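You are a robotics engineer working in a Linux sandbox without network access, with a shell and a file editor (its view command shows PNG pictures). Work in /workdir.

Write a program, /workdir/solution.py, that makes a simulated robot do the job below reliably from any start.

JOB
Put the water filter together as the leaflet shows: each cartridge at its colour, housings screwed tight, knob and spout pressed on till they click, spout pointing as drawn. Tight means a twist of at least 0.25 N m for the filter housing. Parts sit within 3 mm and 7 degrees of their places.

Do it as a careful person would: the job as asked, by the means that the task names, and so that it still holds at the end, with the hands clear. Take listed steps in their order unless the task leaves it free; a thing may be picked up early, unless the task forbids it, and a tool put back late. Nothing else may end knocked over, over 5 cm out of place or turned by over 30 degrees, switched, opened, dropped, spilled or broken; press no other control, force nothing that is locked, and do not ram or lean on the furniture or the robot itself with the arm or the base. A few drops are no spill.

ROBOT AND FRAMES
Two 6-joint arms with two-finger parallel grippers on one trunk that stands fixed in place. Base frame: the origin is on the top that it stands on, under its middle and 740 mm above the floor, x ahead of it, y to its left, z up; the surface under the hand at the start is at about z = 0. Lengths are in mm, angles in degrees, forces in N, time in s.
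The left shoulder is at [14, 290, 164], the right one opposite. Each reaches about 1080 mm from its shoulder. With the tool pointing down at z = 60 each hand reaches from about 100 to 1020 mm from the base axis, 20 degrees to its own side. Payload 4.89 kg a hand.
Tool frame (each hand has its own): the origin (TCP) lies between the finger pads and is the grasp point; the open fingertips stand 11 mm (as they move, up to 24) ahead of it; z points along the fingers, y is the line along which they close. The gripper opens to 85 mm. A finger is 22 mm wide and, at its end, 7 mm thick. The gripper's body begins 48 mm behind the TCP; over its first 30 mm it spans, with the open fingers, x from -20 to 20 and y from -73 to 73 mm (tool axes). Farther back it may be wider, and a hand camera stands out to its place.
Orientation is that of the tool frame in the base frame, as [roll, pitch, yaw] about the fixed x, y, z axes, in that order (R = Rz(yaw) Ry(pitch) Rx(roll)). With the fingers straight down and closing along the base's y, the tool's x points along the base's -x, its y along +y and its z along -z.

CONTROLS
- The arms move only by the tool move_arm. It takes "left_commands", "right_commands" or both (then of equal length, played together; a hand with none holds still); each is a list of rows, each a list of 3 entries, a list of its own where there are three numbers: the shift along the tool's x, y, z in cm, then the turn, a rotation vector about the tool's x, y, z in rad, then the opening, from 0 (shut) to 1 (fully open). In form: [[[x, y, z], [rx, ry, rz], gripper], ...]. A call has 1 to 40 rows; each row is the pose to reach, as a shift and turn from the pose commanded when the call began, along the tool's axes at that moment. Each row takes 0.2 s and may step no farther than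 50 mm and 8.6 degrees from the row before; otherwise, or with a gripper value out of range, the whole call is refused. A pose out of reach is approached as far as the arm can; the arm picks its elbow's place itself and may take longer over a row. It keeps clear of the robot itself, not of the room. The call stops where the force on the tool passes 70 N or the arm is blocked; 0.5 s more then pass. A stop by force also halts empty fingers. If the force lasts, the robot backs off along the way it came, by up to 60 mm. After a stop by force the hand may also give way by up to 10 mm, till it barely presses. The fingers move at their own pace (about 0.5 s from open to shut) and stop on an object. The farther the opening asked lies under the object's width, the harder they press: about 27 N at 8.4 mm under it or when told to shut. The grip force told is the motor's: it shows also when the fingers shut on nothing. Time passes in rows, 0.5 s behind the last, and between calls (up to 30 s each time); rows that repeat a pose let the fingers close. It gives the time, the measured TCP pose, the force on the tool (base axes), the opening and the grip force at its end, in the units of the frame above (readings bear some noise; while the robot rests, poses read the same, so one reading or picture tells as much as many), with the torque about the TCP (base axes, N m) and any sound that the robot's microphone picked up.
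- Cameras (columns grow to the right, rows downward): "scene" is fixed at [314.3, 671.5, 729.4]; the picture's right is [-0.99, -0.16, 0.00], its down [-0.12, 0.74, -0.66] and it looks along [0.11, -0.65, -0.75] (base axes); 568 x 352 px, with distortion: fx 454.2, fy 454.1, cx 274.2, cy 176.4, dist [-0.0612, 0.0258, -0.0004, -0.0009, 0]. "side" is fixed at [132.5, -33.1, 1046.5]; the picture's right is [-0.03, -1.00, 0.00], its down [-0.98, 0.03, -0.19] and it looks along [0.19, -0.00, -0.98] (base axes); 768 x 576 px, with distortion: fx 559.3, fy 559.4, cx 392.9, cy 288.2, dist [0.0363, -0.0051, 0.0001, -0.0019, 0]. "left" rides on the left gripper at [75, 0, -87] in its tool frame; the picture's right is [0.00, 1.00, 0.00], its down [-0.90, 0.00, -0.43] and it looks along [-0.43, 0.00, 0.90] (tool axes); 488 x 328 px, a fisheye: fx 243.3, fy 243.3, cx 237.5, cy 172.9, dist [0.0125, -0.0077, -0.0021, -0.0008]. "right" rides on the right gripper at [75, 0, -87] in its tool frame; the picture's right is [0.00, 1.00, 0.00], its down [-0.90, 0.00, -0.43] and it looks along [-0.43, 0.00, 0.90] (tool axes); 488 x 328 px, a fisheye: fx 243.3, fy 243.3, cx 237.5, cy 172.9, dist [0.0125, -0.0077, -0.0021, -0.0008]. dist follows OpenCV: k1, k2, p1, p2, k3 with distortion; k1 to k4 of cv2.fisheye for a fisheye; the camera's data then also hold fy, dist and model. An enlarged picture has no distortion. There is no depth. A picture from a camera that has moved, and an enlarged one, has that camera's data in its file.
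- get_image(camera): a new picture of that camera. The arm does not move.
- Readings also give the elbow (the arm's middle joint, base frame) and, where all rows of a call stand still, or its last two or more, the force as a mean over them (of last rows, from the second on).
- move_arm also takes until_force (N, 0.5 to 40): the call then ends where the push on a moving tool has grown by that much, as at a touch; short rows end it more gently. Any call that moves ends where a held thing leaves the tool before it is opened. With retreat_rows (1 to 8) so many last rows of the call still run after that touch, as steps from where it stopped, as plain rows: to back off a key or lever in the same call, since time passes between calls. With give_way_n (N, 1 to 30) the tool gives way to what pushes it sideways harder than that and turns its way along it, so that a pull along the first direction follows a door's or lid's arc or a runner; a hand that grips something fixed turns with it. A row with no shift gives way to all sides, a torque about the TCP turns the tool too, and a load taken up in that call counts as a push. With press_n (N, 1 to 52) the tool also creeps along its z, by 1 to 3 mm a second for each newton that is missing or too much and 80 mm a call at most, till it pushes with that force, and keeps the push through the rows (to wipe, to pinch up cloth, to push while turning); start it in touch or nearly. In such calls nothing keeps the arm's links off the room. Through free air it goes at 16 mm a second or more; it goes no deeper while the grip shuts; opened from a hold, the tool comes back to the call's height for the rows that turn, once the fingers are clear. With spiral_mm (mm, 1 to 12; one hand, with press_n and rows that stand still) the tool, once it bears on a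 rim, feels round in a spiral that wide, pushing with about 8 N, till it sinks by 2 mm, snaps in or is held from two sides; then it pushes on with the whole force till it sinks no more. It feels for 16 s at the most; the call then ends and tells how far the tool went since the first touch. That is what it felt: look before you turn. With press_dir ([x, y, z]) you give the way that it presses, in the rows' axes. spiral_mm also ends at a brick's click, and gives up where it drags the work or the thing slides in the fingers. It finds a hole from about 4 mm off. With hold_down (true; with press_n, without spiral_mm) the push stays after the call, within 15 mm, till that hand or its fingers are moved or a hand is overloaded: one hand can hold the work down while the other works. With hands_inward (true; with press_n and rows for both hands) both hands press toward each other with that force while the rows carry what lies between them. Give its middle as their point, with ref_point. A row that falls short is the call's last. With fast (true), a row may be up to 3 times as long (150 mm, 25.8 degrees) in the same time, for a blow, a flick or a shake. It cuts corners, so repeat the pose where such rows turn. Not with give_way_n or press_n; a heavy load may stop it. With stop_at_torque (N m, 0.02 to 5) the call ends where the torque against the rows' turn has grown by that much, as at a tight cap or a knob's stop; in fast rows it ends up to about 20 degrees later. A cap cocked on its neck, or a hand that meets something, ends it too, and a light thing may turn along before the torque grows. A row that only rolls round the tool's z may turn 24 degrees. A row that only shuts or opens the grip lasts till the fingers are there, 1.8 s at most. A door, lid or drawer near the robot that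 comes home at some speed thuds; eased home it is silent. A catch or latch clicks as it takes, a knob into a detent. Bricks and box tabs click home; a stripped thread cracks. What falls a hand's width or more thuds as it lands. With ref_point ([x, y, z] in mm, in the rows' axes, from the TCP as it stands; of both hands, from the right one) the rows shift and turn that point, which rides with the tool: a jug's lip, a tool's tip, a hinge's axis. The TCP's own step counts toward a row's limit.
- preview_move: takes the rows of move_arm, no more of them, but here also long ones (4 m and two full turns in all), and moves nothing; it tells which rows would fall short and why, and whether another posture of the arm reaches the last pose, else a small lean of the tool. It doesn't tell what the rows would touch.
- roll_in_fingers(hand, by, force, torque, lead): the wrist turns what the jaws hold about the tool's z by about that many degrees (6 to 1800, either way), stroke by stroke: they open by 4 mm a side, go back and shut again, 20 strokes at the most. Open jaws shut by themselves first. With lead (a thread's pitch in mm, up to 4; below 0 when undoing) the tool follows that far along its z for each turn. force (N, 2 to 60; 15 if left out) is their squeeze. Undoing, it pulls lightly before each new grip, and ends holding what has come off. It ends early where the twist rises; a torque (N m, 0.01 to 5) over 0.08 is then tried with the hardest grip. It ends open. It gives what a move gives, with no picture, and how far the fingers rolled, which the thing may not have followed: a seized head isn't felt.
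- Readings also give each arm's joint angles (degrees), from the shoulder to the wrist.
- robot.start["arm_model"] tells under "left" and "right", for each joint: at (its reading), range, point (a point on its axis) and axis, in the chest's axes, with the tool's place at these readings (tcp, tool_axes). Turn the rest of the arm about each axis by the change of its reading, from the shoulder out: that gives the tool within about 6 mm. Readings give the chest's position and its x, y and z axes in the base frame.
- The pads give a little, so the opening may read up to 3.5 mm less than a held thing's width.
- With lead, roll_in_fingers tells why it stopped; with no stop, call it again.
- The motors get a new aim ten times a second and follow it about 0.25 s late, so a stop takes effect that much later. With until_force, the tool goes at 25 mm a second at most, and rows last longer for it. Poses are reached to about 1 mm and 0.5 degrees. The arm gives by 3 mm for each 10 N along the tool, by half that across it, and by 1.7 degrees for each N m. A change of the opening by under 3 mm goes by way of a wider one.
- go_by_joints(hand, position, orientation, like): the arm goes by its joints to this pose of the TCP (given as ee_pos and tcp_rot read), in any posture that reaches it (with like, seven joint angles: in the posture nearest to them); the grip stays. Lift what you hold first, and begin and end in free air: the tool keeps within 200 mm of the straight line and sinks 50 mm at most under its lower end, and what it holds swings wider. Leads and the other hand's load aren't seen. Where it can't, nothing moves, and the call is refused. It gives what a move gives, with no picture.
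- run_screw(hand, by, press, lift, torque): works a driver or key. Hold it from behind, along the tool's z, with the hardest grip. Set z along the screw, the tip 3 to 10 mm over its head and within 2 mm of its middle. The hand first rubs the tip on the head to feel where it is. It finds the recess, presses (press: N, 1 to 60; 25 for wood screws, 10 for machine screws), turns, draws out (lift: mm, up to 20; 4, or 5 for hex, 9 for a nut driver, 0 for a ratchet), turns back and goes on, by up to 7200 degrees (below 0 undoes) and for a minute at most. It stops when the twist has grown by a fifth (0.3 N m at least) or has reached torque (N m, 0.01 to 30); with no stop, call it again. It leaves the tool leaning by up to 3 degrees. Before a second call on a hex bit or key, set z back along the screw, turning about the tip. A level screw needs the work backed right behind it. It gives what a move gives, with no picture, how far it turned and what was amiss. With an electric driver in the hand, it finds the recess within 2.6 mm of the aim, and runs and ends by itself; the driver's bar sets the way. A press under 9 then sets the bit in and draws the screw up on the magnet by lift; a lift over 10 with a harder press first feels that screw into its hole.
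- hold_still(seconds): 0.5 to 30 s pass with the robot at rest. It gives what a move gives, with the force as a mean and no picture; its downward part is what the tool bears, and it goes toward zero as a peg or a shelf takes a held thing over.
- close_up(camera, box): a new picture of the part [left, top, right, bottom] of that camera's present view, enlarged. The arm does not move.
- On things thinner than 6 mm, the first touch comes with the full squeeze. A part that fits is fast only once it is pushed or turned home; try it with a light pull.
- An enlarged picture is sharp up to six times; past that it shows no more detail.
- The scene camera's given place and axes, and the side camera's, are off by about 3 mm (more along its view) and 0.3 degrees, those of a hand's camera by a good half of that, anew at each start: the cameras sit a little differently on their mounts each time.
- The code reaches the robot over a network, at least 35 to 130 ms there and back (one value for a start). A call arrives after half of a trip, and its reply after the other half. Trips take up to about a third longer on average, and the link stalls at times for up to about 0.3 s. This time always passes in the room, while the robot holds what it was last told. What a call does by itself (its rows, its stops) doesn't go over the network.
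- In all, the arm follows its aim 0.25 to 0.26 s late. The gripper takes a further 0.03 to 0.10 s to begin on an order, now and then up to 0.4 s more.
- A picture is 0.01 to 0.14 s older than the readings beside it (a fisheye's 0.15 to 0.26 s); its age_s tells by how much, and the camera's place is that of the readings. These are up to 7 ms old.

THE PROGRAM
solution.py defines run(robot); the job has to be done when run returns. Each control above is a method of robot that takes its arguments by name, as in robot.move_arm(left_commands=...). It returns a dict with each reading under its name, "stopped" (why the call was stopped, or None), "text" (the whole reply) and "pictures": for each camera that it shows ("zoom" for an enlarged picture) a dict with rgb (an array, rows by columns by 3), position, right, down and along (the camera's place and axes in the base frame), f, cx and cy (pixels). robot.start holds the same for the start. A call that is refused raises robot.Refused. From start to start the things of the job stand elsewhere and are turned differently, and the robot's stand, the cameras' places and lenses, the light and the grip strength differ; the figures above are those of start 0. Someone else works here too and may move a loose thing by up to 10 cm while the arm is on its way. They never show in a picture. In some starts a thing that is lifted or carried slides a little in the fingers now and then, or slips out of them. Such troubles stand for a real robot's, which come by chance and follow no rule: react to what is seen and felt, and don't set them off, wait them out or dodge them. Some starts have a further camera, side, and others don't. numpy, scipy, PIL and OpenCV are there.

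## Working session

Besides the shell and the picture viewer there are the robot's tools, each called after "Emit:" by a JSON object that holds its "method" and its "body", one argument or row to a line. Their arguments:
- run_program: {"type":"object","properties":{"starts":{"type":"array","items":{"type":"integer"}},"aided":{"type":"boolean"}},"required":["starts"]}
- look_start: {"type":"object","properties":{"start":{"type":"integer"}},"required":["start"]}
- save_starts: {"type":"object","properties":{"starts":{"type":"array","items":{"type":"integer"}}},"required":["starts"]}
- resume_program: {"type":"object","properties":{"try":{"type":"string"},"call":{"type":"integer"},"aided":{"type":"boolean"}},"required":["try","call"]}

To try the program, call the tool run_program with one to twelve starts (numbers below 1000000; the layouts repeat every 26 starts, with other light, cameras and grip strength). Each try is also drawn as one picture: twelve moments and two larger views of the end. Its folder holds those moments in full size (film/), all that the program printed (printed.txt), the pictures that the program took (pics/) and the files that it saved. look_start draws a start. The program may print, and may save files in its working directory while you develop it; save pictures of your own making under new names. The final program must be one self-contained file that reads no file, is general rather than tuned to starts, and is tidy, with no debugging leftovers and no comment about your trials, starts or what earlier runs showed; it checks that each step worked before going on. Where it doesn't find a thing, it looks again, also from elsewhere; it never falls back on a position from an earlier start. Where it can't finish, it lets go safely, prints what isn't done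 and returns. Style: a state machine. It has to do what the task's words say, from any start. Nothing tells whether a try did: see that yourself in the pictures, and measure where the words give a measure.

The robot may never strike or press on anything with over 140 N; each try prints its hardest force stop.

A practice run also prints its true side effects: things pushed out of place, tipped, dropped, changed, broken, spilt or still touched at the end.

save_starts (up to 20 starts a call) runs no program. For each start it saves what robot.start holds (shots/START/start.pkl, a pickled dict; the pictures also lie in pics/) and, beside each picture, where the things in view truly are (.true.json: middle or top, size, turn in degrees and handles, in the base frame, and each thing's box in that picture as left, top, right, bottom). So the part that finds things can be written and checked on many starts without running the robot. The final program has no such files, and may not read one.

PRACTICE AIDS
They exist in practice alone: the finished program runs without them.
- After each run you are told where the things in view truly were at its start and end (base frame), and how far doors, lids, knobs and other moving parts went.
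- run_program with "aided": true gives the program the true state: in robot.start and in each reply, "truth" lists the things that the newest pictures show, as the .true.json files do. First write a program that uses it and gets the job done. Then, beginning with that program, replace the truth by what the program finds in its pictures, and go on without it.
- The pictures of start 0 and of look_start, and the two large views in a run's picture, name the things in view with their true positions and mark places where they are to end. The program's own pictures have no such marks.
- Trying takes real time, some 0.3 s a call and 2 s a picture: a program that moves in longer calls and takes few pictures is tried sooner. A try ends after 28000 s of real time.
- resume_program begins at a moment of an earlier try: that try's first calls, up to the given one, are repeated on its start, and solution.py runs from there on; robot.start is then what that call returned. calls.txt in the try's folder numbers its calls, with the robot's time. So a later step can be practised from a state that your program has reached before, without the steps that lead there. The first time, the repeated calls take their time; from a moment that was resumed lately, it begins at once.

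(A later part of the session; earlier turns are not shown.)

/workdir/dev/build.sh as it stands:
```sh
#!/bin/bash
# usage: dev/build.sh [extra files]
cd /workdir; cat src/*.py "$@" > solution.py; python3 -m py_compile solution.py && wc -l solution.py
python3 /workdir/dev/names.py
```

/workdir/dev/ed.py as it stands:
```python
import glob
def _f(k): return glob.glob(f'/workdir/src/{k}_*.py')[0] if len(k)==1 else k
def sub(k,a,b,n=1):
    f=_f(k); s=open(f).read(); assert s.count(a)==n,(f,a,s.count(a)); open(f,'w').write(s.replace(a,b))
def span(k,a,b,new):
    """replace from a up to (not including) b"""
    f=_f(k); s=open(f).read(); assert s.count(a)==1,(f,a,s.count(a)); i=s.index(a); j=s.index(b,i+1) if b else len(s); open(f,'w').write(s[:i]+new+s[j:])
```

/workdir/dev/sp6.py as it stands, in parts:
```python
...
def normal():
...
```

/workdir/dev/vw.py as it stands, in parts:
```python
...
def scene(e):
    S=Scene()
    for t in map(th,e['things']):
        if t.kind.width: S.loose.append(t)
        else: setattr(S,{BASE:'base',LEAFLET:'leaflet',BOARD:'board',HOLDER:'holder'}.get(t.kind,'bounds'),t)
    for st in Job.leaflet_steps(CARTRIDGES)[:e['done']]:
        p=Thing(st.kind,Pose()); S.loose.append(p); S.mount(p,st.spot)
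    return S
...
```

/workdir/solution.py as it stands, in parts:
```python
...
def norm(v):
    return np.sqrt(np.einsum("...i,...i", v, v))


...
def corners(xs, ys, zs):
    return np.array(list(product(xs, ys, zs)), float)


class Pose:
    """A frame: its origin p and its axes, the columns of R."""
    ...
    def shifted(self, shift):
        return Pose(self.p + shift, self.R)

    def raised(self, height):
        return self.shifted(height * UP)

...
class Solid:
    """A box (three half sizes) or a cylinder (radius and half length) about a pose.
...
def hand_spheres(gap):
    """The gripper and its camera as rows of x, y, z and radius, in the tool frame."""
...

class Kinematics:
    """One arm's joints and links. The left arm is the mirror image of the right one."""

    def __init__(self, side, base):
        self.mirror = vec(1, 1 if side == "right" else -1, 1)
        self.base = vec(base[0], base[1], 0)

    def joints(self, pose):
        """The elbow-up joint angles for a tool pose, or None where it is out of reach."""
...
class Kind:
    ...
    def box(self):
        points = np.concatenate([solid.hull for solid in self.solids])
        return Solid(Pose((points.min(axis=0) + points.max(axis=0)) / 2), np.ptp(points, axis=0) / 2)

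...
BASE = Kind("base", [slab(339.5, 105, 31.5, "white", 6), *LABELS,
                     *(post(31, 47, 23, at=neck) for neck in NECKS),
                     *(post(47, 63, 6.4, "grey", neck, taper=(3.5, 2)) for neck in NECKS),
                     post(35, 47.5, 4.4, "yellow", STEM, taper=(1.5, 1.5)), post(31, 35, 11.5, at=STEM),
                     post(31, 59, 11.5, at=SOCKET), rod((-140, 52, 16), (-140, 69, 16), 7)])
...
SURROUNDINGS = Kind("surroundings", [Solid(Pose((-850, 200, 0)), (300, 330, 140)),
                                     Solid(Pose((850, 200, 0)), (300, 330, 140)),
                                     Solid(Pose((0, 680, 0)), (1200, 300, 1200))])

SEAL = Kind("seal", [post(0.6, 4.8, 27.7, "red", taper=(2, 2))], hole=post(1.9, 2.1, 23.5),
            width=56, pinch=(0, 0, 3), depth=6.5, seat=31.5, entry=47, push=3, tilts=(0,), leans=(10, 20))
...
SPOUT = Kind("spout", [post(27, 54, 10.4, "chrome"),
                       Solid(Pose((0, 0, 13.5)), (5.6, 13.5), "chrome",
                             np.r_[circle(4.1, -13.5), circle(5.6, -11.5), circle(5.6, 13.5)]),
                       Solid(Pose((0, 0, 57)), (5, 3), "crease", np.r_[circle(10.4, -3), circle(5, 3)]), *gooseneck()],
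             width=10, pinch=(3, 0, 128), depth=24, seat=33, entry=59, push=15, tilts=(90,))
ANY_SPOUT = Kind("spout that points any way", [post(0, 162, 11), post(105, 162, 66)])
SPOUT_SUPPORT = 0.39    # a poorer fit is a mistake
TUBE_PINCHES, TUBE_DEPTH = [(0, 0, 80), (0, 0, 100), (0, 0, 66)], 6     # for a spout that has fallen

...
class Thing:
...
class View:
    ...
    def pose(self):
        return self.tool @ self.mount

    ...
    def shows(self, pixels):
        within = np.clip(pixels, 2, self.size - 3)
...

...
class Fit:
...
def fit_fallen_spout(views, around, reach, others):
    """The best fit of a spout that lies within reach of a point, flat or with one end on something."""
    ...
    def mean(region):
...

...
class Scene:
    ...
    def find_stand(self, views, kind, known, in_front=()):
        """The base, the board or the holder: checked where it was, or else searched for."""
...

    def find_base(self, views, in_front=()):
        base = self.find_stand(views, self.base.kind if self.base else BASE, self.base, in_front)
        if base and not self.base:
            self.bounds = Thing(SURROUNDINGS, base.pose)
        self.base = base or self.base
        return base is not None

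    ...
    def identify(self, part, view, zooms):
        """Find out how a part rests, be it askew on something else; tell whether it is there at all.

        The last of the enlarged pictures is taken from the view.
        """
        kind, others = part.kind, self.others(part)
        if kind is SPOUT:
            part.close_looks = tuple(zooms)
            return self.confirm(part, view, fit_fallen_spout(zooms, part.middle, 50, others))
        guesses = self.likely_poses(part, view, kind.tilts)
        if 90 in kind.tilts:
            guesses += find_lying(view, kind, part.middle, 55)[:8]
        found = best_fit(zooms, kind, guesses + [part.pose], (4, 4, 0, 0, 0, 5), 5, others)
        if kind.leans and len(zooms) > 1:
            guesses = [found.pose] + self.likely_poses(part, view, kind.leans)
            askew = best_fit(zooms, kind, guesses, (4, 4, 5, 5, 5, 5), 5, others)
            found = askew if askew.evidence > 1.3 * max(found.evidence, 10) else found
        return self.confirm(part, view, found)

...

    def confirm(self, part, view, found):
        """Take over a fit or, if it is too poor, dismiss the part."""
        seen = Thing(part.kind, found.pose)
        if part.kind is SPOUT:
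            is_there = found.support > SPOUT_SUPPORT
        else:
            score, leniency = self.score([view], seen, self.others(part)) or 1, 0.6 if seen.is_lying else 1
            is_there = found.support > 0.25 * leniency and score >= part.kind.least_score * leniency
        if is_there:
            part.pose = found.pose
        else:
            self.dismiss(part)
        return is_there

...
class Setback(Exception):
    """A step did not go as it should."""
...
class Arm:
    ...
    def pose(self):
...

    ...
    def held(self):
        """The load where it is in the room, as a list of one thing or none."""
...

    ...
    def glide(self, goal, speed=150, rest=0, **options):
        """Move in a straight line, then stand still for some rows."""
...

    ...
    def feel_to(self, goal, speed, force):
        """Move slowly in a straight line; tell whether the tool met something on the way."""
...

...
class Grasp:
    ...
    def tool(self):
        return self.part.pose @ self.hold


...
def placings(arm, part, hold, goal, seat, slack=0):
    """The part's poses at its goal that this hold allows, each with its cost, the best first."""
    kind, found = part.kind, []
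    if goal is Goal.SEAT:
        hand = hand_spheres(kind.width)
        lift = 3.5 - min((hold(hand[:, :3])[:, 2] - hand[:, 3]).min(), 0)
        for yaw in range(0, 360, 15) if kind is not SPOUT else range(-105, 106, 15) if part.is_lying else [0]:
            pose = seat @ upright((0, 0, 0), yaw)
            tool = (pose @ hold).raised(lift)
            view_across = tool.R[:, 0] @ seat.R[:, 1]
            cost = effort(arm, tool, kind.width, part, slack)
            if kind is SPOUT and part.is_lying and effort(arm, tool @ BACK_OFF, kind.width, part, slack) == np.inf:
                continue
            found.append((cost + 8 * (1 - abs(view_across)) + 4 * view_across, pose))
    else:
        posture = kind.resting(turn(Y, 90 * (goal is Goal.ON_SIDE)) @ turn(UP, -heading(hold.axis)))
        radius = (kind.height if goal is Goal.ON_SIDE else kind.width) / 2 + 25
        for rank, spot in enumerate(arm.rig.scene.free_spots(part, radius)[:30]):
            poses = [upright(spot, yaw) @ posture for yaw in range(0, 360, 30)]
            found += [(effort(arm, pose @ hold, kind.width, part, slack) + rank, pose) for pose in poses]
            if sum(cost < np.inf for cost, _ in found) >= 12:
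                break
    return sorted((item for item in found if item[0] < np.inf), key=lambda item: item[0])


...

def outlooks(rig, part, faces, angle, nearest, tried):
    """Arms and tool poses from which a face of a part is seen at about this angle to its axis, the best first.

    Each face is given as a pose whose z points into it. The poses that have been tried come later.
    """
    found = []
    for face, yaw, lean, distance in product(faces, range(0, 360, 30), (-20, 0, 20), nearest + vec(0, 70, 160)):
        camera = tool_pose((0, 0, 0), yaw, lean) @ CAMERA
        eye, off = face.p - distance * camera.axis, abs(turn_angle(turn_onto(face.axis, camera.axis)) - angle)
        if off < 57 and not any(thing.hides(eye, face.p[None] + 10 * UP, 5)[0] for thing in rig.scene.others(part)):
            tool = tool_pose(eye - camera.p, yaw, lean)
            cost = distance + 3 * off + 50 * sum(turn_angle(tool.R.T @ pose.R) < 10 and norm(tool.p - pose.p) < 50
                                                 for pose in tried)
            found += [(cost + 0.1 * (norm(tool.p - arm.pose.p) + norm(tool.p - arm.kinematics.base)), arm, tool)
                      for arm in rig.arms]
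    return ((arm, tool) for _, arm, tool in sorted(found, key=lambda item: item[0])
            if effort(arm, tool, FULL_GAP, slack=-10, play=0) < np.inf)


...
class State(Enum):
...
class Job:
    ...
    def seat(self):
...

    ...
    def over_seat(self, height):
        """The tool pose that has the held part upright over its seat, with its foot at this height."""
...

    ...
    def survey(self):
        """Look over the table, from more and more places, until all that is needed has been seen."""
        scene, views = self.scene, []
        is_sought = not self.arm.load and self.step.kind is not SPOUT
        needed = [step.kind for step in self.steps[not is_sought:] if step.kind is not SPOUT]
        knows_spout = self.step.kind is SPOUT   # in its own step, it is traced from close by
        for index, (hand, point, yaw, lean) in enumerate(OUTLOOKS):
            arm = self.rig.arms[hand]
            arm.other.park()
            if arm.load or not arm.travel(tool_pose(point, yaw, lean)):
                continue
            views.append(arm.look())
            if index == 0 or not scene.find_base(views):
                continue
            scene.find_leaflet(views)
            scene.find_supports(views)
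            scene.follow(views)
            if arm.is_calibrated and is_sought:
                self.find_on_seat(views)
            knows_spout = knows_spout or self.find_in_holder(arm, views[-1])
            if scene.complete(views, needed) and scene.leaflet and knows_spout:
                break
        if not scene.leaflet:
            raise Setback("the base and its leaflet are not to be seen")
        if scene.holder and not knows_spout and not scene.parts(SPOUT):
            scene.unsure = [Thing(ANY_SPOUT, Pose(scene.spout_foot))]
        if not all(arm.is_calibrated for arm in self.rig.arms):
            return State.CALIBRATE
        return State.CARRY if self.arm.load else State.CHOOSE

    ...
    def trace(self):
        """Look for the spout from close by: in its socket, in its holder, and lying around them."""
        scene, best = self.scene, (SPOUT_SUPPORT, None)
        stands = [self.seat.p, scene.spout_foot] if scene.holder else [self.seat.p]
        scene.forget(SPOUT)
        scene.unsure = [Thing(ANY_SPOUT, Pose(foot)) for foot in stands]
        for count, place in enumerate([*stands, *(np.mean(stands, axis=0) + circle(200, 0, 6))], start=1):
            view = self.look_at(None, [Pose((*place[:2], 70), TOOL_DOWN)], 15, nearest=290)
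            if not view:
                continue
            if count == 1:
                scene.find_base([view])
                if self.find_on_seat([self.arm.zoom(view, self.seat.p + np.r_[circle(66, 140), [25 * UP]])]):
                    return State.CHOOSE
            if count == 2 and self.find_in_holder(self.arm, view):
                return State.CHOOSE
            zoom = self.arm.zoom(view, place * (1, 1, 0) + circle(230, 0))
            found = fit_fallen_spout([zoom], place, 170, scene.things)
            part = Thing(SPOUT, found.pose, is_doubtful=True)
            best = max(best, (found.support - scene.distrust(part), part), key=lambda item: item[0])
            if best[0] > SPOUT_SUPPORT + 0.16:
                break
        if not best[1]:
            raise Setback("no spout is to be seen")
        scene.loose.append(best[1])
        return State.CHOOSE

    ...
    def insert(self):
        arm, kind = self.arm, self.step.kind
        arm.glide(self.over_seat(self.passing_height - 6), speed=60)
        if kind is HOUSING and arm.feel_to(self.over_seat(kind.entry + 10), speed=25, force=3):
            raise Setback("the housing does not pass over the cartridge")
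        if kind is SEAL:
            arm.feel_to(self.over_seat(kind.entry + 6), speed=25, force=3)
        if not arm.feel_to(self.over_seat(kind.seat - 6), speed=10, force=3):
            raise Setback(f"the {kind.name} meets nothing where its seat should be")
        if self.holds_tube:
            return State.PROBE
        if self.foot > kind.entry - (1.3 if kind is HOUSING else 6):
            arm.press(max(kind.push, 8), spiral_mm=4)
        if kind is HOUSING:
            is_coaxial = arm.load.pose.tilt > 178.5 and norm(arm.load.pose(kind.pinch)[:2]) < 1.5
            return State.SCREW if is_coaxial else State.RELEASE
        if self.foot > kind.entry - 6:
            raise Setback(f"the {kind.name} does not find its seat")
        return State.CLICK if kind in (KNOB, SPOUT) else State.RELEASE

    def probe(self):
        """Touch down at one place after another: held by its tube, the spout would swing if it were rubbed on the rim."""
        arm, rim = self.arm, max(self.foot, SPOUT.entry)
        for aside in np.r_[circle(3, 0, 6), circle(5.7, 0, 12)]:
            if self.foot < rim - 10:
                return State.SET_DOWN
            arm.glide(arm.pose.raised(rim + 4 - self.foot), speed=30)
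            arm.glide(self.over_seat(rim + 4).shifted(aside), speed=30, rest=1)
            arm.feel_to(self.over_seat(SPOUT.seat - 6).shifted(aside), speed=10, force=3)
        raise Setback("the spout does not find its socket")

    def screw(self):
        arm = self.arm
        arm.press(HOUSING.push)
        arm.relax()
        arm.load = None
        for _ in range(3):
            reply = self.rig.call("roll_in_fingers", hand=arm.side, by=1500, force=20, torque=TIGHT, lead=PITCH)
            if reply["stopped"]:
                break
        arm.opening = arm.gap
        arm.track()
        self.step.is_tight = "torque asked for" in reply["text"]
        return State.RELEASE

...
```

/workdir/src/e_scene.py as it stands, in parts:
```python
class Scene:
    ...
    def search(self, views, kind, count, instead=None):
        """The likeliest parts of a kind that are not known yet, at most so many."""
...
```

View /workdir/runs/028_start56/film.png

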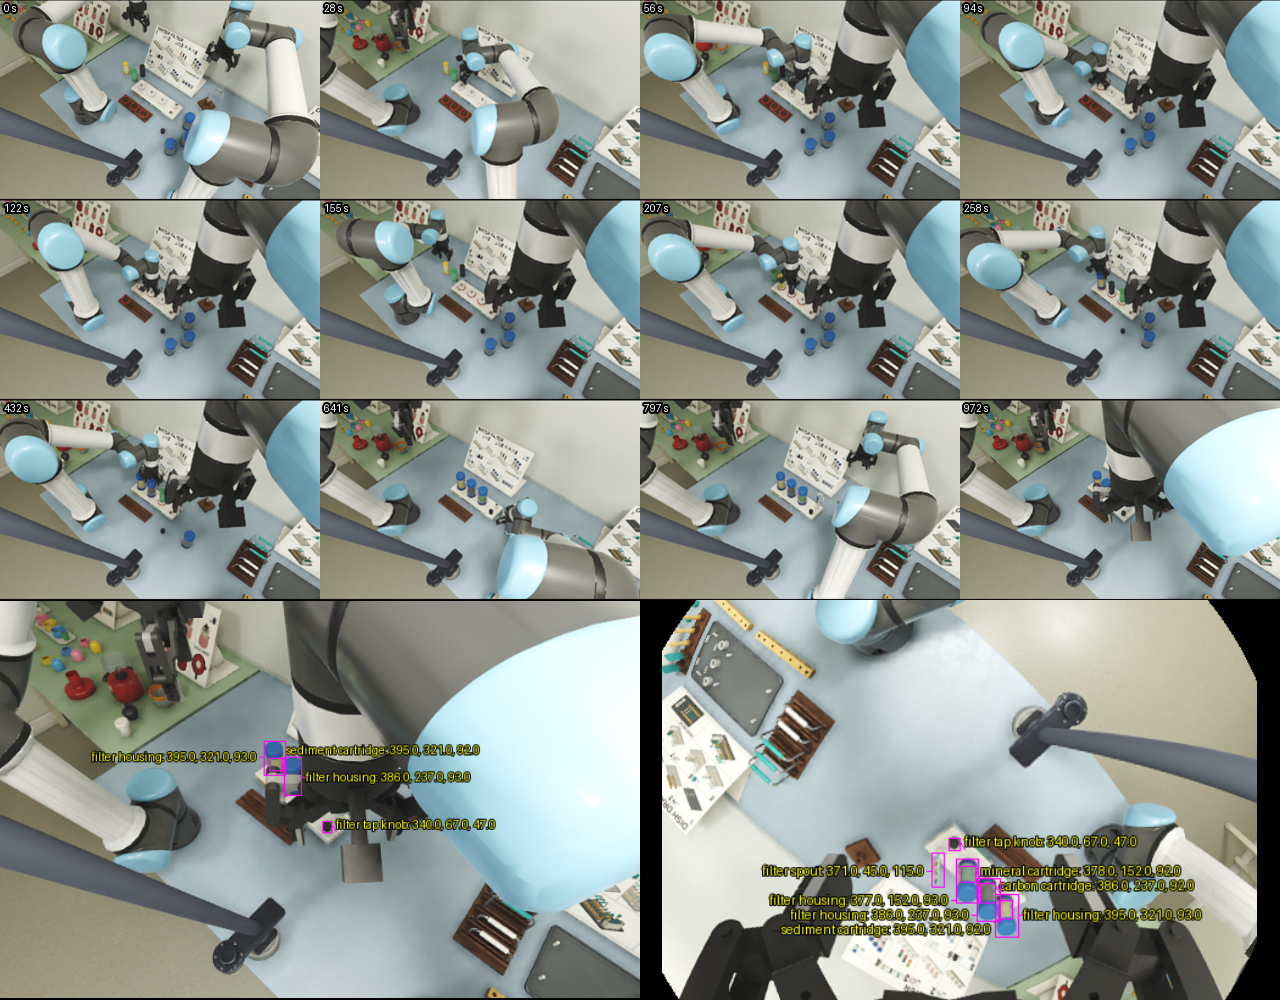

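```bash
cd /workdir && cat > /tmp/e.py <<'EOF'
import sys; sys.path.insert(0,'/workdir/dev')
from ed import *
sub('b','''class Kinematics:''','''def hand_bottom(tool, gap):
    """The height of the hand's lowest point."""
    hand = hand_spheres(gap)
    return (tool(hand[:, :3])[:, 2] - hand[:, 3]).min()


class Kinematics:''')
sub('c','Solid(Pose((0, 680, 0)), (1200, 300, 1200))','Solid(Pose((0, 655, 0)), (1200, 300, 1200))')
sub('c','''SPOUT_SUPPORT = 0.39    # a poorer fit is a mistake
''','''SPOUT_SUPPORT, FALLEN_SUPPORT = 0.39, 0.48      # a poorer fit is a mistake
''')
sub('g','''        hand = hand_spheres(kind.width)
        lift = 3.5 - min((hold(hand[:, :3])[:, 2] - hand[:, 3]).min(), 0)
''','''        lift = 3.5 - min(hand_bottom(hold, kind.width), 0)
''')
sub('g','''        radius = (kind.height if goal''','''        posture = posture.raised(np.clip(-hand_bottom(posture @ hold, kind.width), 0, 5 * slack))
        radius = (kind.height if goal''')
sub('g','''def outlooks(''','''def likeliest_hole(touches):
    """Where the socket's hole lies, going by how far the plug sank into its funnel at these points."""
    spots = corners(*2 * [np.arange(-10, 10.1, 0.5)], [0])
    funnel = np.interp(norm(spots[:, None, :2] - touches[:, :2]), (0.5, 1.5, 3.8), (12, 4, 0))
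    sunk = touches[:, 2].max() - touches[:, 2]
    return spots[np.argmin((norm(spots) / 4) ** 2 + np.minimum((funnel - sunk) ** 2, 9).sum(axis=1))]


def outlooks(''')
span('h','''    def probe(self):''','''    def screw(self):''','''    def probe(self):
        """Feel for the socket touch by touch: held by its tube, the spout would swing if it were rubbed on the rim."""
        arm, touches, rim = self.arm, [], SPOUT.entry
        for _ in range(25):
            touches.append(arm.held[0].pose.p - self.seat.p * (1, 1, 0))
            rim = max(rim, self.foot)
            if self.foot < rim - 11:
                return State.SET_DOWN
            aside = likeliest_hole(np.array(touches))
            arm.glide(arm.pose.raised(rim + 4 - self.foot), speed=30)
            arm.glide(self.over_seat(rim + 4).shifted(aside), speed=30, rest=1)
            arm.feel_to(self.over_seat(SPOUT.seat - 6).shifted(aside), speed=10, force=3)
        raise Setback("the spout does not find its socket")

''')
sub('h','''        if self.holds_tube:
            return State.PROBE
''','''        if self.holds_tube:
            return State.PROBE
        if kind is SEAL and hand_bottom(arm.pose, arm.gap) < kind.seat + 2:
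            return State.RELEASE    # the fingertips are down, and it drops the rest of the way
''')
sub('e','''    def find_base(self, views, in_front=()):
        base = self.find_stand(views, self.base.kind if self.base else BASE, self.base, in_front)
        if base and not self.base:
            self.bounds = Thing(SURROUNDINGS, base.pose)
        self.base = base or self.base
''','''    def find_base(self, views, in_front=(), tolerance=0):
        """Tell whether the base shows. A shift within the tolerance is put down to the pictures."""
        base = self.find_stand(views, self.base.kind if self.base else BASE, self.base, in_front)
        if base and not self.base:
            self.base, self.bounds = base, Thing(SURROUNDINGS, base.pose)
        if base and norm(base.pose(BASE.box.hull) - self.base.pose(BASE.box.hull)).max() > tolerance:
            self.base = base
''')
sub('h','''not scene.find_base(views):''','''not scene.find_base(views, tolerance=9 * arm.is_calibrated):''')
sub('e','''            is_there = found.support > SPOUT_SUPPORT
''','''            is_there = found.support > (SPOUT_SUPPORT if part.close_looks or seen.is_standing else FALLEN_SUPPORT)
''')
sub('e','''            part.close_looks = tuple(zooms)
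            return self.confirm(part, view, fit_fallen_spout(zooms, part.middle, 50, others))''','''            found = fit_fallen_spout(zooms, part.middle, 50, others)
            part.close_looks = tuple(zooms)
            return self.confirm(part, view, found, FALLEN_SUPPORT)''')
sub('e','''            is_there = found.support > (SPOUT_SUPPORT if part.close_looks or seen.is_standing else FALLEN_SUPPORT)
''','''            is_there = found.support > least_for_spout
''')
sub('e','''    def confirm(self, part, view, found):''','''    def confirm(self, part, view, found, least_for_spout=SPOUT_SUPPORT):''')
sub('e','''            found = fit_fallen_spout(zooms, part.middle, 50, others)
            part.close_looks = tuple(zooms)
            return self.confirm(part, view, found, FALLEN_SUPPORT)''','''            part.close_looks = tuple(zooms)
            return self.confirm(part, view, fit_fallen_spout(zooms, part.middle, 50, others), FALLEN_SUPPORT)''')
sub('h','''SPOUT_SUPPORT + 0.16''','''FALLEN_SUPPORT + 0.07''')
EOF
python3 /tmp/e.py && dev/build.sh && cat > /tmp/q.py <<'EOF'
import sys; sys.path.insert(0,'/workdir')
from solution import *
rng=np.random.default_rng(0); N=[]
for t in range(300):
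    hole=np.r_[rng.normal(size=2)*4]; at=np.zeros(2); T=[]
    for n in range(25):
        real=at+rng.normal(size=2)*.5; d=norm(real-hole)
        if d<0.9: break
        T.append([*(real+rng.normal(size=2)*.15),59-max(1.7*(3.8-d)*rng.uniform(.5,1.3),0)+rng.normal()*.15])
        at=likeliest_hole(np.array(T))[:2]
    N.append(n)
print(np.percentile(N,[25,50,75,90,95]),np.mean(np.array(N)==24))
EOF
python3 /tmp/q.py
```

```text
2161 solution.py
unused globals []
unused methods []
unknown attrs set()
[ 4.  6.  9. 16. 20.] 0.02666666666666667
```

```bash
cd /workdir && cat > /tmp/q.py <<'EOF'
import re,glob,numpy as np
from collections import defaultdict
D=defaultdict(lambda:[0,0,0])
for f in sorted(glob.glob('runs/0*_start*/log.txt')):
    s=int(re.search(r'start(\d+)',f)[1]); t=open(f).read()
    if int(f[5:8])<17: continue
    D[s][0]+=1; D[s][1]+=len(re.findall('the held thing left the tool',t))
    for m in re.finditer(r'fit v\d+ (seal|\w+ cartridge|housing|knob) HELD sup ([\d.]+).*moved \[([^\]]*)\] turned ([\d.]+)',t):
        if float(m[2])>.6 and (np.linalg.norm([float(x) for x in m[3].split()])>4.5): D[s][2]+=1
print(' '.join('%d:%d/%d/%d'%(s,*v) for s,v in sorted(D.items())))
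EOF
python3 /tmp/q.py
```

```text
0:2/0/0 1:4/0/2 2:4/0/1 3:2/0/0 4:3/0/0 5:2/0/0 6:4/0/1 7:4/0/0 8:1/0/0 9:1/2/0 10:3/0/0 11:1/0/0 12:1/0/0 13:1/2/0 14:1/0/0 15:5/1/0 16:3/0/1 17:3/0/0 18:5/0/0 19:4/2/0 20:3/3/0 21:5/0/0 22:3/0/0 23:5/0/0 24:4/2/0 25:3/0/0 26:2/0/0 27:1/0/0 28:1/0/1 29:1/0/0 31:1/0/0 32:1/0/0 33:1/0/0 34:1/0/0 35:1/0/0 36:1/0/0 37:1/0/0 41:1/1/0 50:1/0/0 53:2/1/0 54:1/0/0 56:2/0/0 58:2/1/0 59:1/0/0 60:1/0/0 62:2/0/0 63:2/0/0 67:2/0/0 70:2/0/0 73:2/0/2 75:1/0/0 76:1/1/0 77:1/0/0 78:1/0/0 79:1/1/0
```

```bash
cd /workdir && dev/build.sh dev/debug.py
```

```text
2246 solution.py
unused globals []
unused methods []
unknown attrs set()
```

Emit:
{"method": "run_program", "body": {
  "starts": [9,13,15,19,20,24,41,58,73,76,79,53],
  "aided": true
}}

```text
start 9: the program ran to its end; ended at 631 s after 274 calls; force stops 0; side effects: none; picture: runs/029_start9/film.png
truly, at the start (base frame, mm): filter seal middle [209.0, 188.0, 20.0], turned 78.0 degrees; sediment cartridge middle [474.0, 353.0, 45.0], turned 133.0 degrees; filter seal middle [194.0, 115.0, 20.0], turned 78.0 degrees; carbon cartridge middle [380.0, 315.0, 45.0], turned -133.0 degrees; filter seal middle [178.0, 41.0, 20.0], turned 78.0 degrees; mineral cartridge middle [297.0, 349.0, 45.0], turned 6.0 degrees; filter housing middle [255.0, -201.0, 59.0], turned 42.0 degrees; filter housing middle [317.0, -345.0, 59.0], turned -178.0 degrees; filter housing middle [352.0, -150.0, 59.0], turned 87.0 degrees; filter spout middle [458.0, -225.0, 101.0], turned -89.0 degrees; filter tap knob middle [89.0, 48.0, 12.0], turned 81.0 degrees; water filter leaflet middle [619.0, 100.0, 133.0], turned -90.0 degrees; spout holder middle [458.0, -196.0, 23.0], turned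 -114.0 degrees; water filter base middle [363.0, 80.0, 32.0], turned -90.0 degrees; tall plate hoop middle [456.0, -530.0, 64.0], turned -90.0 degrees
truly, at the end (base frame, mm): filter seal middle [354.0, 28.0, 33.0], turned 18.0 degrees; sediment cartridge middle [354.0, 198.0, 92.0], turned 118.0 degrees; filter seal middle [353.0, 197.0, 33.0], turned 18.0 degrees; carbon cartridge middle [354.0, 113.0, 92.0], turned -133.0 degrees; filter seal middle [354.0, 113.0, 33.0], turned 167.0 degrees; mineral cartridge middle [354.0, 28.0, 92.0], turned 10.0 degrees; filter housing middle [354.0, 198.0, 93.0], turned 35.0 degrees; filter housing middle [353.0, 28.0, 93.0], turned -150.0 degrees; filter housing middle [354.0, 113.0, 93.0], turned 112.0 degrees; filter spout middle [379.0, -88.0, 114.0], turned -86.0 degrees; filter tap knob middle [325.0, -60.0, 47.0], turned -129.0 degrees
The water filter is assembled.
t 630.9 real 1002 calls 274

start 13: the program ran to its end; ended at 586 s after 265 calls; force stops 0; side effects: none; picture: runs/029_start13/film.png
truly, at the start (base frame, mm): filter seal middle [186.0, 204.0, 20.0], turned 110.0 degrees; sediment cartridge middle [453.0, 360.0, 45.0], turned 151.0 degrees; filter seal middle [211.0, 133.0, 20.0], turned 110.0 degrees; carbon cartridge middle [470.0, 180.0, 45.0], turned 17.0 degrees; filter seal middle [236.0, 62.0, 20.0], turned 110.0 degrees; mineral cartridge middle [275.0, 310.0, 45.0], turned 159.0 degrees; filter housing middle [165.0, -157.0, 59.0], turned -131.0 degrees; filter housing middle [311.0, -251.0, 59.0], turned -14.0 degrees; filter housing middle [372.0, -145.0, 59.0], turned 93.0 degrees; filter spout middle [498.0, -207.0, 101.0], turned -63.0 degrees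; filter tap knob middle [244.0, -55.0, 12.0], turned 123.0 degrees; water filter leaflet middle [619.0, 100.0, 133.0], turned -90.0 degrees; spout holder middle [485.0, -181.0, 23.0], turned -88.0 degrees; water filter base middle [363.0, 80.0, 32.0], turned -90.0 degrees; tall plate hoop middle [456.0, -530.0, 64.0], turned -90.0 degrees; tall plate hoop middle [414.0, -530.0, 64.0], turned -90.0 degrees
truly, at the end (base frame, mm): filter seal middle [354.0, 28.0, 33.0], turned 147.0 degrees; sediment cartridge middle [356.0, 198.0, 92.0], turned 136.0 degrees; filter seal middle [355.0, 112.0, 33.0], turned 169.0 degrees; carbon cartridge middle [354.0, 112.0, 92.0], turned 13.0 degrees; filter seal middle [355.0, 198.0, 33.0], turned 154.0 degrees; mineral cartridge middle [354.0, 28.0, 92.0], turned 159.0 degrees; filter housing middle [355.0, 113.0, 93.0], turned -171.0 degrees; filter housing middle [355.0, 198.0, 93.0], turned -25.0 degrees; filter housing middle [354.0, 28.0, 93.0], turned 53.0 degrees; filter spout middle [377.0, -88.0, 114.0], turned -90.0 degrees; filter tap knob middle [325.0, -60.0, 47.0], turned 150.0 degrees
The water filter is assembled.
t 585.7 real 993 calls 265

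start 15: the program ran to its end; ended at 584 s after 258 calls; force stops 0; side effects: none; picture: runs/029_start15/film.png
truly, at the start (base frame, mm): filter seal middle [158.0, 151.0, 20.0], turned 83.0 degrees; sediment cartridge middle [307.0, 507.0, 45.0], turned -122.0 degrees; filter seal middle [149.0, 77.0, 20.0], turned 83.0 degrees; carbon cartridge middle [401.0, 351.0, 45.0], turned 36.0 degrees; filter seal middle [140.0, 2.0, 20.0], turned 83.0 degrees; mineral cartridge middle [224.0, 413.0, 45.0], turned -103.0 degrees; filter housing middle [208.0, -211.0, 59.0], turned -96.0 degrees; filter housing middle [322.0, -278.0, 59.0], turned -31.0 degrees; filter housing middle [347.0, -125.0, 59.0], turned 136.0 degrees; filter spout middle [508.0, -210.0, 101.0], turned -88.0 degrees; filter tap knob middle [221.0, -133.0, 12.0], turned 64.0 degrees; water filter leaflet middle [557.0, 180.0, 133.0], turned -91.0 degrees; spout holder middle [507.0, -181.0, 23.0], turned -113.0 degrees; tall plate hoop middle [406.0, -480.0, 64.0], turned -90.0 degrees; tall plate hoop middle [364.0, -480.0, 64.0], turned -90.0 degrees; tall plate hoop middle [322.0, -480.0, 64.0], turned -90.0 degrees
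truly, at the end (base frame, mm): filter seal middle [304.0, 165.0, 33.0], turned 173.0 degrees; sediment cartridge middle [305.0, 250.0, 92.0], turned -122.0 degrees; filter seal middle [304.0, 250.0, 33.0], turned 158.0 degrees; carbon cartridge middle [304.0, 165.0, 92.0], turned 35.0 degrees; filter seal middle [303.0, 80.0, 33.0], turned 24.0 degrees; mineral cartridge middle [303.0, 80.0, 92.0], turned -147.0 degrees; filter housing middle [303.0, 80.0, 93.0], turned -73.0 degrees; filter housing middle [304.0, 250.0, 93.0], turned 47.0 degrees; filter housing middle [304.0, 165.0, 93.0], turned 99.0 degrees; filter spout middle [327.0, -36.0, 114.0], turned -91.0 degrees; filter tap knob middle [275.0, -8.0, 47.0], turned 63.0 degrees
The water filter is assembled.
t 584.3 real 946 calls 258

start 19: the program ran to its end; ended at 608 s after 275 calls; force stops 0; side effects: none; picture: runs/029_start19/film.png
truly, at the start (base frame, mm): filter seal middle [232.0, 135.0, 20.0], turned 93.0 degrees; sediment cartridge middle [307.0, 421.0, 45.0], turned 29.0 degrees; filter seal middle [236.0, 60.0, 20.0], turned 93.0 degrees; carbon cartridge middle [583.0, 330.0, 45.0], turned 77.0 degrees; filter seal middle [241.0, -15.0, 20.0], turned 93.0 degrees; mineral cartridge middle [310.0, 313.0, 45.0], turned -97.0 degrees; filter housing middle [114.0, -57.0, 59.0], turned 94.0 degrees; filter housing middle [269.0, -247.0, 59.0], turned 19.0 degrees; filter housing middle [301.0, -138.0, 59.0], turned 97.0 degrees; filter spout middle [451.0, -284.0, 101.0], turned -73.0 degrees; filter tap knob middle [123.0, 137.0, 12.0], turned -147.0 degrees; water filter leaflet middle [556.0, 54.0, 133.0], turned -92.0 degrees; spout holder middle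 [443.0, -256.0, 23.0], turned -98.0 degrees; water filter base middle [363.0, 80.0, 32.0], turned -90.0 degrees; tall plate hoop middle [456.0, -530.0, 64.0], turned -90.0 degrees; tall plate hoop middle [414.0, -530.0, 64.0], turned -90.0 degrees
truly, at the end (base frame, mm): filter seal middle [351.0, 113.0, 33.0], turned 169.0 degrees; sediment cartridge middle [351.0, 198.0, 92.0], turned 29.0 degrees; filter seal middle [351.0, 199.0, 33.0], turned 154.0 degrees; carbon cartridge middle [353.0, 114.0, 92.0], turned 32.0 degrees; filter seal middle [353.0, 29.0, 33.0], turned 146.0 degrees; mineral cartridge middle [353.0, 28.0, 92.0], turned -99.0 degrees; filter housing middle [351.0, 199.0, 93.0], turned 134.0 degrees; filter housing middle [353.0, 29.0, 93.0], turned 35.0 degrees; filter housing middle [352.0, 114.0, 93.0], turned -172.0 degrees; filter spout middle [378.0, -87.0, 114.0], turned -89.0 degrees; filter tap knob middle [325.0, -60.0, 47.0], turned 154.0 degrees
The water filter is assembled.
t 607.6 real 997 calls 275

start 20: the program ran to its end; ended at 613 s after 268 calls; force stops 0; side effects: none; picture: runs/029_start20/film.png
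truly, at the start (base frame, mm): filter seal middle [282.0, 294.0, 20.0], turned 78.0 degrees; sediment cartridge middle [327.0, 555.0, 45.0], turned -16.0 degrees; filter seal middle [266.0, 221.0, 20.0], turned 78.0 degrees; carbon cartridge middle [432.0, 431.0, 45.0], turned -87.0 degrees; filter seal middle [250.0, 147.0, 20.0], turned 78.0 degrees; mineral cartridge middle [314.0, 439.0, 45.0], turned -115.0 degrees; filter housing middle [306.0, -63.0, 59.0], turned 134.0 degrees; filter housing middle [298.0, -187.0, 59.0], turned 27.0 degrees; filter housing middle [444.0, -93.0, 59.0], turned 60.0 degrees; filter spout middle [601.0, -131.0, 101.0], turned -79.0 degrees; filter tap knob middle [293.0, 67.0, 12.0], turned -5.0 degrees; spout holder middle [595.0, -103.0, 23.0], turned -104.0 degrees; water filter base middle [413.0, 180.0, 32.0], turned -90.0 degrees; water filter leaflet middle [669.0, 200.0, 133.0], turned -90.0 degrees; seal board middle [266.0, 221.0, 9.0], turned -102.0 degrees
truly, at the end (base frame, mm): filter seal middle [403.0, 130.0, 33.0], turned 18.0 degrees; sediment cartridge middle [402.0, 300.0, 92.0], turned -33.0 degrees; filter seal middle [402.0, 215.0, 33.0], turned 169.0 degrees; carbon cartridge middle [402.0, 215.0, 92.0], turned -84.0 degrees; filter seal middle [402.0, 300.0, 33.0], turned 18.0 degrees; mineral cartridge middle [403.0, 130.0, 92.0], turned -115.0 degrees; filter housing middle [402.0, 300.0, 93.0], turned 171.0 degrees; filter housing middle [403.0, 215.0, 93.0], turned 53.0 degrees; filter housing middle [403.0, 130.0, 93.0], turned 66.0 degrees; filter spout middle [428.0, 15.0, 114.0], turned -90.0 degrees; filter tap knob middle [376.0, 42.0, 47.0], turned -49.0 degrees
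The water filter is assembled.
t 612.8 real 968 calls 268

start 24: the program ran to its end; ended at 860 s after 410 calls; force stops 0; side effects: none; picture: runs/029_start24/film.png
truly, at the start (base frame, mm): filter seal middle [225.0, 344.0, 20.0], turned 81.0 degrees; sediment cartridge middle [404.0, 465.0, 45.0], turned -134.0 degrees; filter seal middle [213.0, 270.0, 20.0], turned 81.0 degrees; carbon cartridge middle [397.0, 398.0, 45.0], turned 154.0 degrees; filter seal middle [201.0, 196.0, 20.0], turned 81.0 degrees; mineral cartridge middle [209.0, 428.0, 45.0], turned 4.0 degrees; filter housing middle [119.0, -81.0, 59.0], turned 109.0 degrees; filter housing middle [365.0, -147.0, 59.0], turned 96.0 degrees; filter housing middle [297.0, -46.0, 59.0], turned 85.0 degrees; filter spout middle [528.0, -114.0, 101.0], turned -67.0 degrees; filter tap knob middle [208.0, 116.0, 12.0], turned -151.0 degrees; spout holder middle [516.0, -87.0, 23.0], turned -92.0 degrees; water filter leaflet middle [608.0, 231.0, 133.0], turned -91.0 degrees; water filter base middle [363.0, 180.0, 32.0], turned -90.0 degrees; seal board middle [213.0, 270.0, 9.0], turned -99.0 degrees
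truly, at the end (base frame, mm): filter seal middle [354.0, 214.0, 33.0], turned 7.0 degrees; sediment cartridge middle [354.0, 300.0, 92.0], turned -165.0 degrees; filter seal middle [354.0, 130.0, 33.0], turned 169.0 degrees; carbon cartridge middle [354.0, 215.0, 92.0], turned 152.0 degrees; filter seal middle [354.0, 299.0, 33.0], turned 22.0 degrees; mineral cartridge middle [355.0, 130.0, 92.0], turned -131.0 degrees; filter housing middle [354.0, 300.0, 93.0], turned 107.0 degrees; filter housing middle [354.0, 130.0, 93.0], turned 121.0 degrees; filter housing middle [354.0, 215.0, 93.0], turned 38.0 degrees; filter spout middle [378.0, 15.0, 114.0], turned -92.0 degrees; filter tap knob middle [326.0, 42.0, 47.0], turned 151.0 degrees
carry: the seal slipped out of the fingers
grasp: the fingers did not close on the seal
grasp: the seal slipped out of the fingers
carry: the housing slipped out of the fingers
The water filter is assembled.
t 859.5 real 1254 calls 410

start 41: the program ran to its end; ended at 670 s after 311 calls; force stops 0; side effects: none; picture: runs/029_start41/film.png
truly, at the start (base frame, mm): filter seal middle [158.0, 151.0, 20.0], turned 83.0 degrees; sediment cartridge middle [307.0, 507.0, 45.0], turned -122.0 degrees; filter seal middle [149.0, 77.0, 20.0], turned 83.0 degrees; carbon cartridge middle [401.0, 351.0, 45.0], turned 36.0 degrees; filter seal middle [140.0, 2.0, 20.0], turned 83.0 degrees; mineral cartridge middle [224.0, 413.0, 45.0], turned -103.0 degrees; filter housing middle [208.0, -211.0, 59.0], turned -96.0 degrees; filter housing middle [322.0, -278.0, 59.0], turned -31.0 degrees; filter housing middle [347.0, -125.0, 59.0], turned 136.0 degrees; filter spout middle [508.0, -210.0, 101.0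], turned -88.0 degrees; filter tap knob middle [221.0, -133.0, 12.0], turned 64.0 degrees; water filter leaflet middle [557.0, 180.0, 133.0], turned -91.0 degrees; water filter base middle [313.0, 130.0, 32.0], turned -90.0 degrees; tall plate hoop middle [406.0, -480.0, 64.0], turned -90.0 degrees; spout holder middle [507.0, -181.0, 23.0], turned -113.0 degrees; tall plate hoop middle [364.0, -480.0, 64.0], turned -90.0 degrees
truly, at the end (base frame, mm): filter seal middle [302.0, 163.0, 33.0], turned 158.0 degrees; sediment cartridge middle [301.0, 249.0, 92.0], turned -125.0 degrees; filter seal middle [302.0, 249.0, 33.0], turned 173.0 degrees; carbon cartridge middle [302.0, 163.0, 92.0], turned 36.0 degrees; filter seal middle [303.0, 79.0, 33.0], turned 25.0 degrees; mineral cartridge middle [303.0, 78.0, 92.0], turned -147.0 degrees; filter housing middle [303.0, 79.0, 93.0], turned 34.0 degrees; filter housing middle [301.0, 249.0, 93.0], turned -43.0 degrees; filter housing middle [302.0, 164.0, 93.0], turned 155.0 degrees; filter spout middle [327.0, -36.0, 114.0], turned -90.0 degrees; filter tap knob middle [275.0, -9.0, 47.0], turned -104.0 degrees
carry: the knob slipped out of the fingers
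The water filter is assembled.
t 669.8 real 1041 calls 311

start 58: the program ran to its end; ended at 634 s after 277 calls; force stops 0; side effects: none; picture: runs/029_start58/film.png
truly, at the start (base frame, mm): filter seal middle [139.0, 208.0, 20.0], turned 96.0 degrees; sediment cartridge middle [192.0, 506.0, 45.0], turned -105.0 degrees; filter seal middle [147.0, 133.0, 20.0], turned 96.0 degrees; carbon cartridge middle [351.0, 408.0, 45.0], turned -99.0 degrees; filter seal middle [155.0, 58.0, 20.0], turned 96.0 degrees; mineral cartridge middle [139.0, 315.0, 45.0], turned -156.0 degrees; filter housing middle [112.0, -161.0, 59.0], turned -129.0 degrees; filter housing middle [209.0, -284.0, 59.0], turned -155.0 degrees; filter housing middle [266.0, -188.0, 59.0], turned 162.0 degrees; filter spout middle [386.0, -210.0, 101.0], turned -87.0 degrees; filter tap knob middle [170.0, -21.0, 12.0], turned -61.0 degrees; water filter leaflet middle [560.0, 40.0, 133.0], turned -93.0 degrees; spout holder middle [385.0, -181.0, 23.0], turned -112.0 degrees; tall plate hoop middle [406.0, -530.0, 64.0], turned -90.0 degrees; tall plate hoop middle [364.0, -530.0, 64.0], turned -90.0 degrees; tall plate hoop middle [322.0, -530.0, 64.0], turned -90.0 degrees
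truly, at the end (base frame, mm): filter seal middle [301.0, 29.0, 33.0], turned 2.0 degrees; sediment cartridge middle [303.0, 199.0, 92.0], turned 135.0 degrees; filter seal middle [302.0, 113.0, 33.0], turned 169.0 degrees; carbon cartridge middle [301.0, 114.0, 92.0], turned -100.0 degrees; filter seal middle [303.0, 199.0, 33.0], turned 170.0 degrees; mineral cartridge middle [301.0, 28.0, 92.0], turned 99.0 degrees; filter housing middle [302.0, 113.0, 93.0], turned -168.0 degrees; filter housing middle [301.0, 28.0, 93.0], turned -60.0 degrees; filter housing middle [303.0, 198.0, 93.0], turned 154.0 degrees; filter spout middle [323.0, -88.0, 114.0], turned -91.0 degrees; filter tap knob middle [272.0, -59.0, 47.0], turned -92.0 degrees
The water filter is assembled.
t 634.3 real 1014 calls 277

start 73: the program ran to its end; ended at 647 s after 274 calls; force stops 0; side effects: none; picture: runs/029_start73/film.png
truly, at the start (base frame, mm): filter seal middle [180.0, 241.0, 20.0], turned 81.0 degrees; sediment cartridge middle [232.0, 433.0, 45.0], turned 13.0 degrees; filter seal middle [169.0, 167.0, 20.0], turned 81.0 degrees; carbon cartridge middle [431.0, 393.0, 45.0], turned 137.0 degrees; filter seal middle [157.0, 92.0, 20.0], turned 81.0 degrees; mineral cartridge middle [369.0, 311.0, 45.0], turned -32.0 degrees; filter housing middle [111.0, -162.0, 59.0], turned 49.0 degrees; filter housing middle [304.0, -267.0, 59.0], turned 78.0 degrees; filter housing middle [315.0, -161.0, 59.0], turned 77.0 degrees; filter spout middle [477.0, -215.0, 101.0], turned -68.0 degrees; filter tap knob middle [78.0, 59.0, 12.0], turned -43.0 degrees; water filter leaflet middle [537.0, 103.0, 133.0], turned -85.0 degrees; spout holder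 middle [466.0, -188.0, 23.0], turned -93.0 degrees; water filter base middle [313.0, 80.0, 32.0], turned -90.0 degrees; seal board middle [169.0, 167.0, 9.0], turned -99.0 degrees
truly, at the end (base frame, mm): filter seal middle [303.0, 30.0, 33.0], turned 156.0 degrees; sediment cartridge middle [303.0, 200.0, 92.0], turned -32.0 degrees; filter seal middle [303.0, 115.0, 33.0], turned 169.0 degrees; carbon cartridge middle [303.0, 114.0, 92.0], turned 146.0 degrees; filter seal middle [303.0, 200.0, 33.0], turned 172.0 degrees; mineral cartridge middle [304.0, 30.0, 92.0], turned -47.0 degrees; filter housing middle [303.0, 200.0, 93.0], turned 44.0 degrees; filter housing middle [303.0, 115.0, 93.0], turned 38.0 degrees; filter housing middle [303.0, 30.0, 93.0], turned 100.0 degrees; filter spout middle [328.0, -85.0, 114.0], turned -90.0 degrees; filter tap knob middle [275.0, -58.0, 47.0], turned 77.0 degrees
The water filter is assembled.
t 647.2 real 1021 calls 274

start 76: the program ran to its end; ended at 688 s after 316 calls; force stops 0; side effects: none; picture: runs/029_start76/film.png
truly, at the start (base frame, mm): filter seal middle [225.0, 344.0, 20.0], turned 81.0 degrees; sediment cartridge middle [404.0, 465.0, 45.0], turned -134.0 degrees; filter seal middle [213.0, 270.0, 20.0], turned 81.0 degrees; carbon cartridge middle [397.0, 398.0, 45.0], turned 154.0 degrees; filter seal middle [201.0, 196.0, 20.0], turned 81.0 degrees; mineral cartridge middle [209.0, 428.0, 45.0], turned 4.0 degrees; filter housing middle [119.0, -81.0, 59.0], turned 109.0 degrees; filter housing middle [365.0, -147.0, 59.0], turned 96.0 degrees; filter housing middle [297.0, -46.0, 59.0], turned 85.0 degrees; filter spout middle [528.0, -114.0, 101.0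], turned -67.0 degrees; filter tap knob middle [208.0, 116.0, 12.0], turned -151.0 degrees; spout holder middle [516.0, -87.0, 23.0], turned -92.0 degrees; water filter leaflet middle [608.0, 231.0, 133.0], turned -91.0 degrees; water filter base middle [363.0, 180.0, 32.0], turned -90.0 degrees; seal board middle [213.0, 270.0, 9.0], turned -99.0 degrees
truly, at the end (base frame, mm): filter seal middle [352.0, 126.0, 33.0], turned 6.0 degrees; sediment cartridge middle [356.0, 295.0, 92.0], turned 76.0 degrees; filter seal middle [353.0, 210.0, 33.0], turned 155.0 degrees; carbon cartridge middle [354.0, 211.0, 92.0], turned 153.0 degrees; filter seal middle [354.0, 296.0, 33.0], turned 20.0 degrees; mineral cartridge middle [353.0, 126.0, 92.0], turned -132.0 degrees; filter housing middle [355.0, 296.0, 93.0], turned 100.0 degrees; filter housing middle [353.0, 126.0, 93.0], turned 60.0 degrees; filter housing middle [354.0, 211.0, 93.0], turned 48.0 degrees; filter spout middle [374.0, 10.0, 114.0], turned -93.0 degrees; filter tap knob middle [323.0, 38.0, 47.0], turned -152.0 degrees
carry: the yellow cartridge slipped out of the fingers
The water filter is assembled.
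t 688.0 real 1045 calls 316

start 79: the program ran to its end; ended at 785 s after 351 calls; force stops 0; side effects: none; picture: runs/029_start79/film.png
truly, at the start (base frame, mm): filter seal middle [276.0, 183.0, 20.0], turned 70.0 degrees; sediment cartridge middle [459.0, 297.0, 45.0], turned -116.0 degrees; filter seal middle [250.0, 113.0, 20.0], turned 70.0 degrees; carbon cartridge middle [364.0, 296.0, 45.0], turned -101.0 degrees; filter seal middle [225.0, 42.0, 20.0], turned 70.0 degrees; mineral cartridge middle [426.0, 365.0, 45.0], turned -71.0 degrees; filter housing middle [204.0, -219.0, 59.0], turned 5.0 degrees; filter housing middle [326.0, -338.0, 59.0], turned 22.0 degrees; filter housing middle [290.0, -166.0, 59.0], turned -64.0 degrees; filter spout middle [495.0, -338.0, 101.0], turned -71.0 degrees; filter tap knob middle [166.0, -60.0, 12.0], turned -107.0 degrees; spout holder middle [486.0, -310.0, 23.0], turned -96.0 degrees; water filter leaflet middle [631.0, 15.0, 133.0], turned -83.0 degrees; tall plate hoop middle [506.0, -580.0, 64.0], turned -90.0 degrees; tall plate hoop middle [464.0, -580.0, 64.0], turned -90.0 degrees; water filter base middle [413.0, 30.0, 32.0], turned -90.0 degrees
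truly, at the end (base frame, mm): filter seal middle [401.0, -22.0, 33.0], turned 25.0 degrees; sediment cartridge middle [403.0, 148.0, 92.0], turned -175.0 degrees; filter seal middle [402.0, 148.0, 33.0], turned 11.0 degrees; carbon cartridge middle [402.0, 63.0, 92.0], turned -101.0 degrees; filter seal middle [401.0, 63.0, 33.0], turned 160.0 degrees; mineral cartridge middle [402.0, -22.0, 92.0], turned -85.0 degrees; filter housing middle [402.0, -22.0, 93.0], turned 27.0 degrees; filter housing middle [402.0, 63.0, 93.0], turned -20.0 degrees; filter housing middle [402.0, 148.0, 93.0], turned 136.0 degrees; filter spout middle [425.0, -137.0, 114.0], turned -91.0 degrees; filter tap knob middle [373.0, -110.0, 47.0], turned -153.0 degrees
grasp: the housing slipped out of the fingers
The water filter is assembled.
t 784.7 real 1161 calls 351

start 53: the program ran to its end; ended at 658 s after 298 calls; force stops 0; side effects: none; picture: runs/029_start53/film.png
truly, at the start (base frame, mm): filter seal middle [276.0, 183.0, 20.0], turned 70.0 degrees; sediment cartridge middle [459.0, 297.0, 45.0], turned -116.0 degrees; filter seal middle [250.0, 113.0, 20.0], turned 70.0 degrees; carbon cartridge middle [364.0, 296.0, 45.0], turned -101.0 degrees; filter seal middle [225.0, 42.0, 20.0], turned 70.0 degrees; mineral cartridge middle [426.0, 365.0, 45.0], turned -71.0 degrees; filter housing middle [204.0, -219.0, 59.0], turned 5.0 degrees; filter housing middle [326.0, -338.0, 59.0], turned 22.0 degrees; filter housing middle [290.0, -166.0, 59.0], turned -64.0 degrees; filter spout middle [495.0, -338.0, 101.0], turned -71.0 degrees; filter tap knob middle [166.0, -60.0, 12.0], turned -107.0 degrees; water filter leaflet middle [631.0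, 15.0, 133.0], turned -83.0 degrees; spout holder middle [486.0, -310.0, 23.0], turned -96.0 degrees; water filter base middle [413.0, 30.0, 32.0], turned -90.0 degrees; tall plate hoop middle [506.0, -580.0, 64.0], turned -90.0 degrees; tall plate hoop middle [464.0, -580.0, 64.0], turned -90.0 degrees
truly, at the end (base frame, mm): filter seal middle [404.0, -21.0, 33.0], turned 11.0 degrees; sediment cartridge middle [404.0, 149.0, 92.0], turned -173.0 degrees; filter seal middle [403.0, 149.0, 33.0], turned 12.0 degrees; carbon cartridge middle [404.0, 64.0, 92.0], turned -101.0 degrees; filter seal middle [403.0, 63.0, 33.0], turned 160.0 degrees; mineral cartridge middle [403.0, -21.0, 92.0], turned -74.0 degrees; filter housing middle [404.0, -21.0, 93.0], turned 10.0 degrees; filter housing middle [404.0, 64.0, 93.0], turned 48.0 degrees; filter housing middle [403.0, 149.0, 93.0], turned -73.0 degrees; filter spout middle [428.0, -137.0, 114.0], turned -91.0 degrees; filter tap knob middle [376.0, -109.0, 47.0], turned -152.0 degrees
The water filter is assembled.
t 657.5 real 1091 calls 298
```

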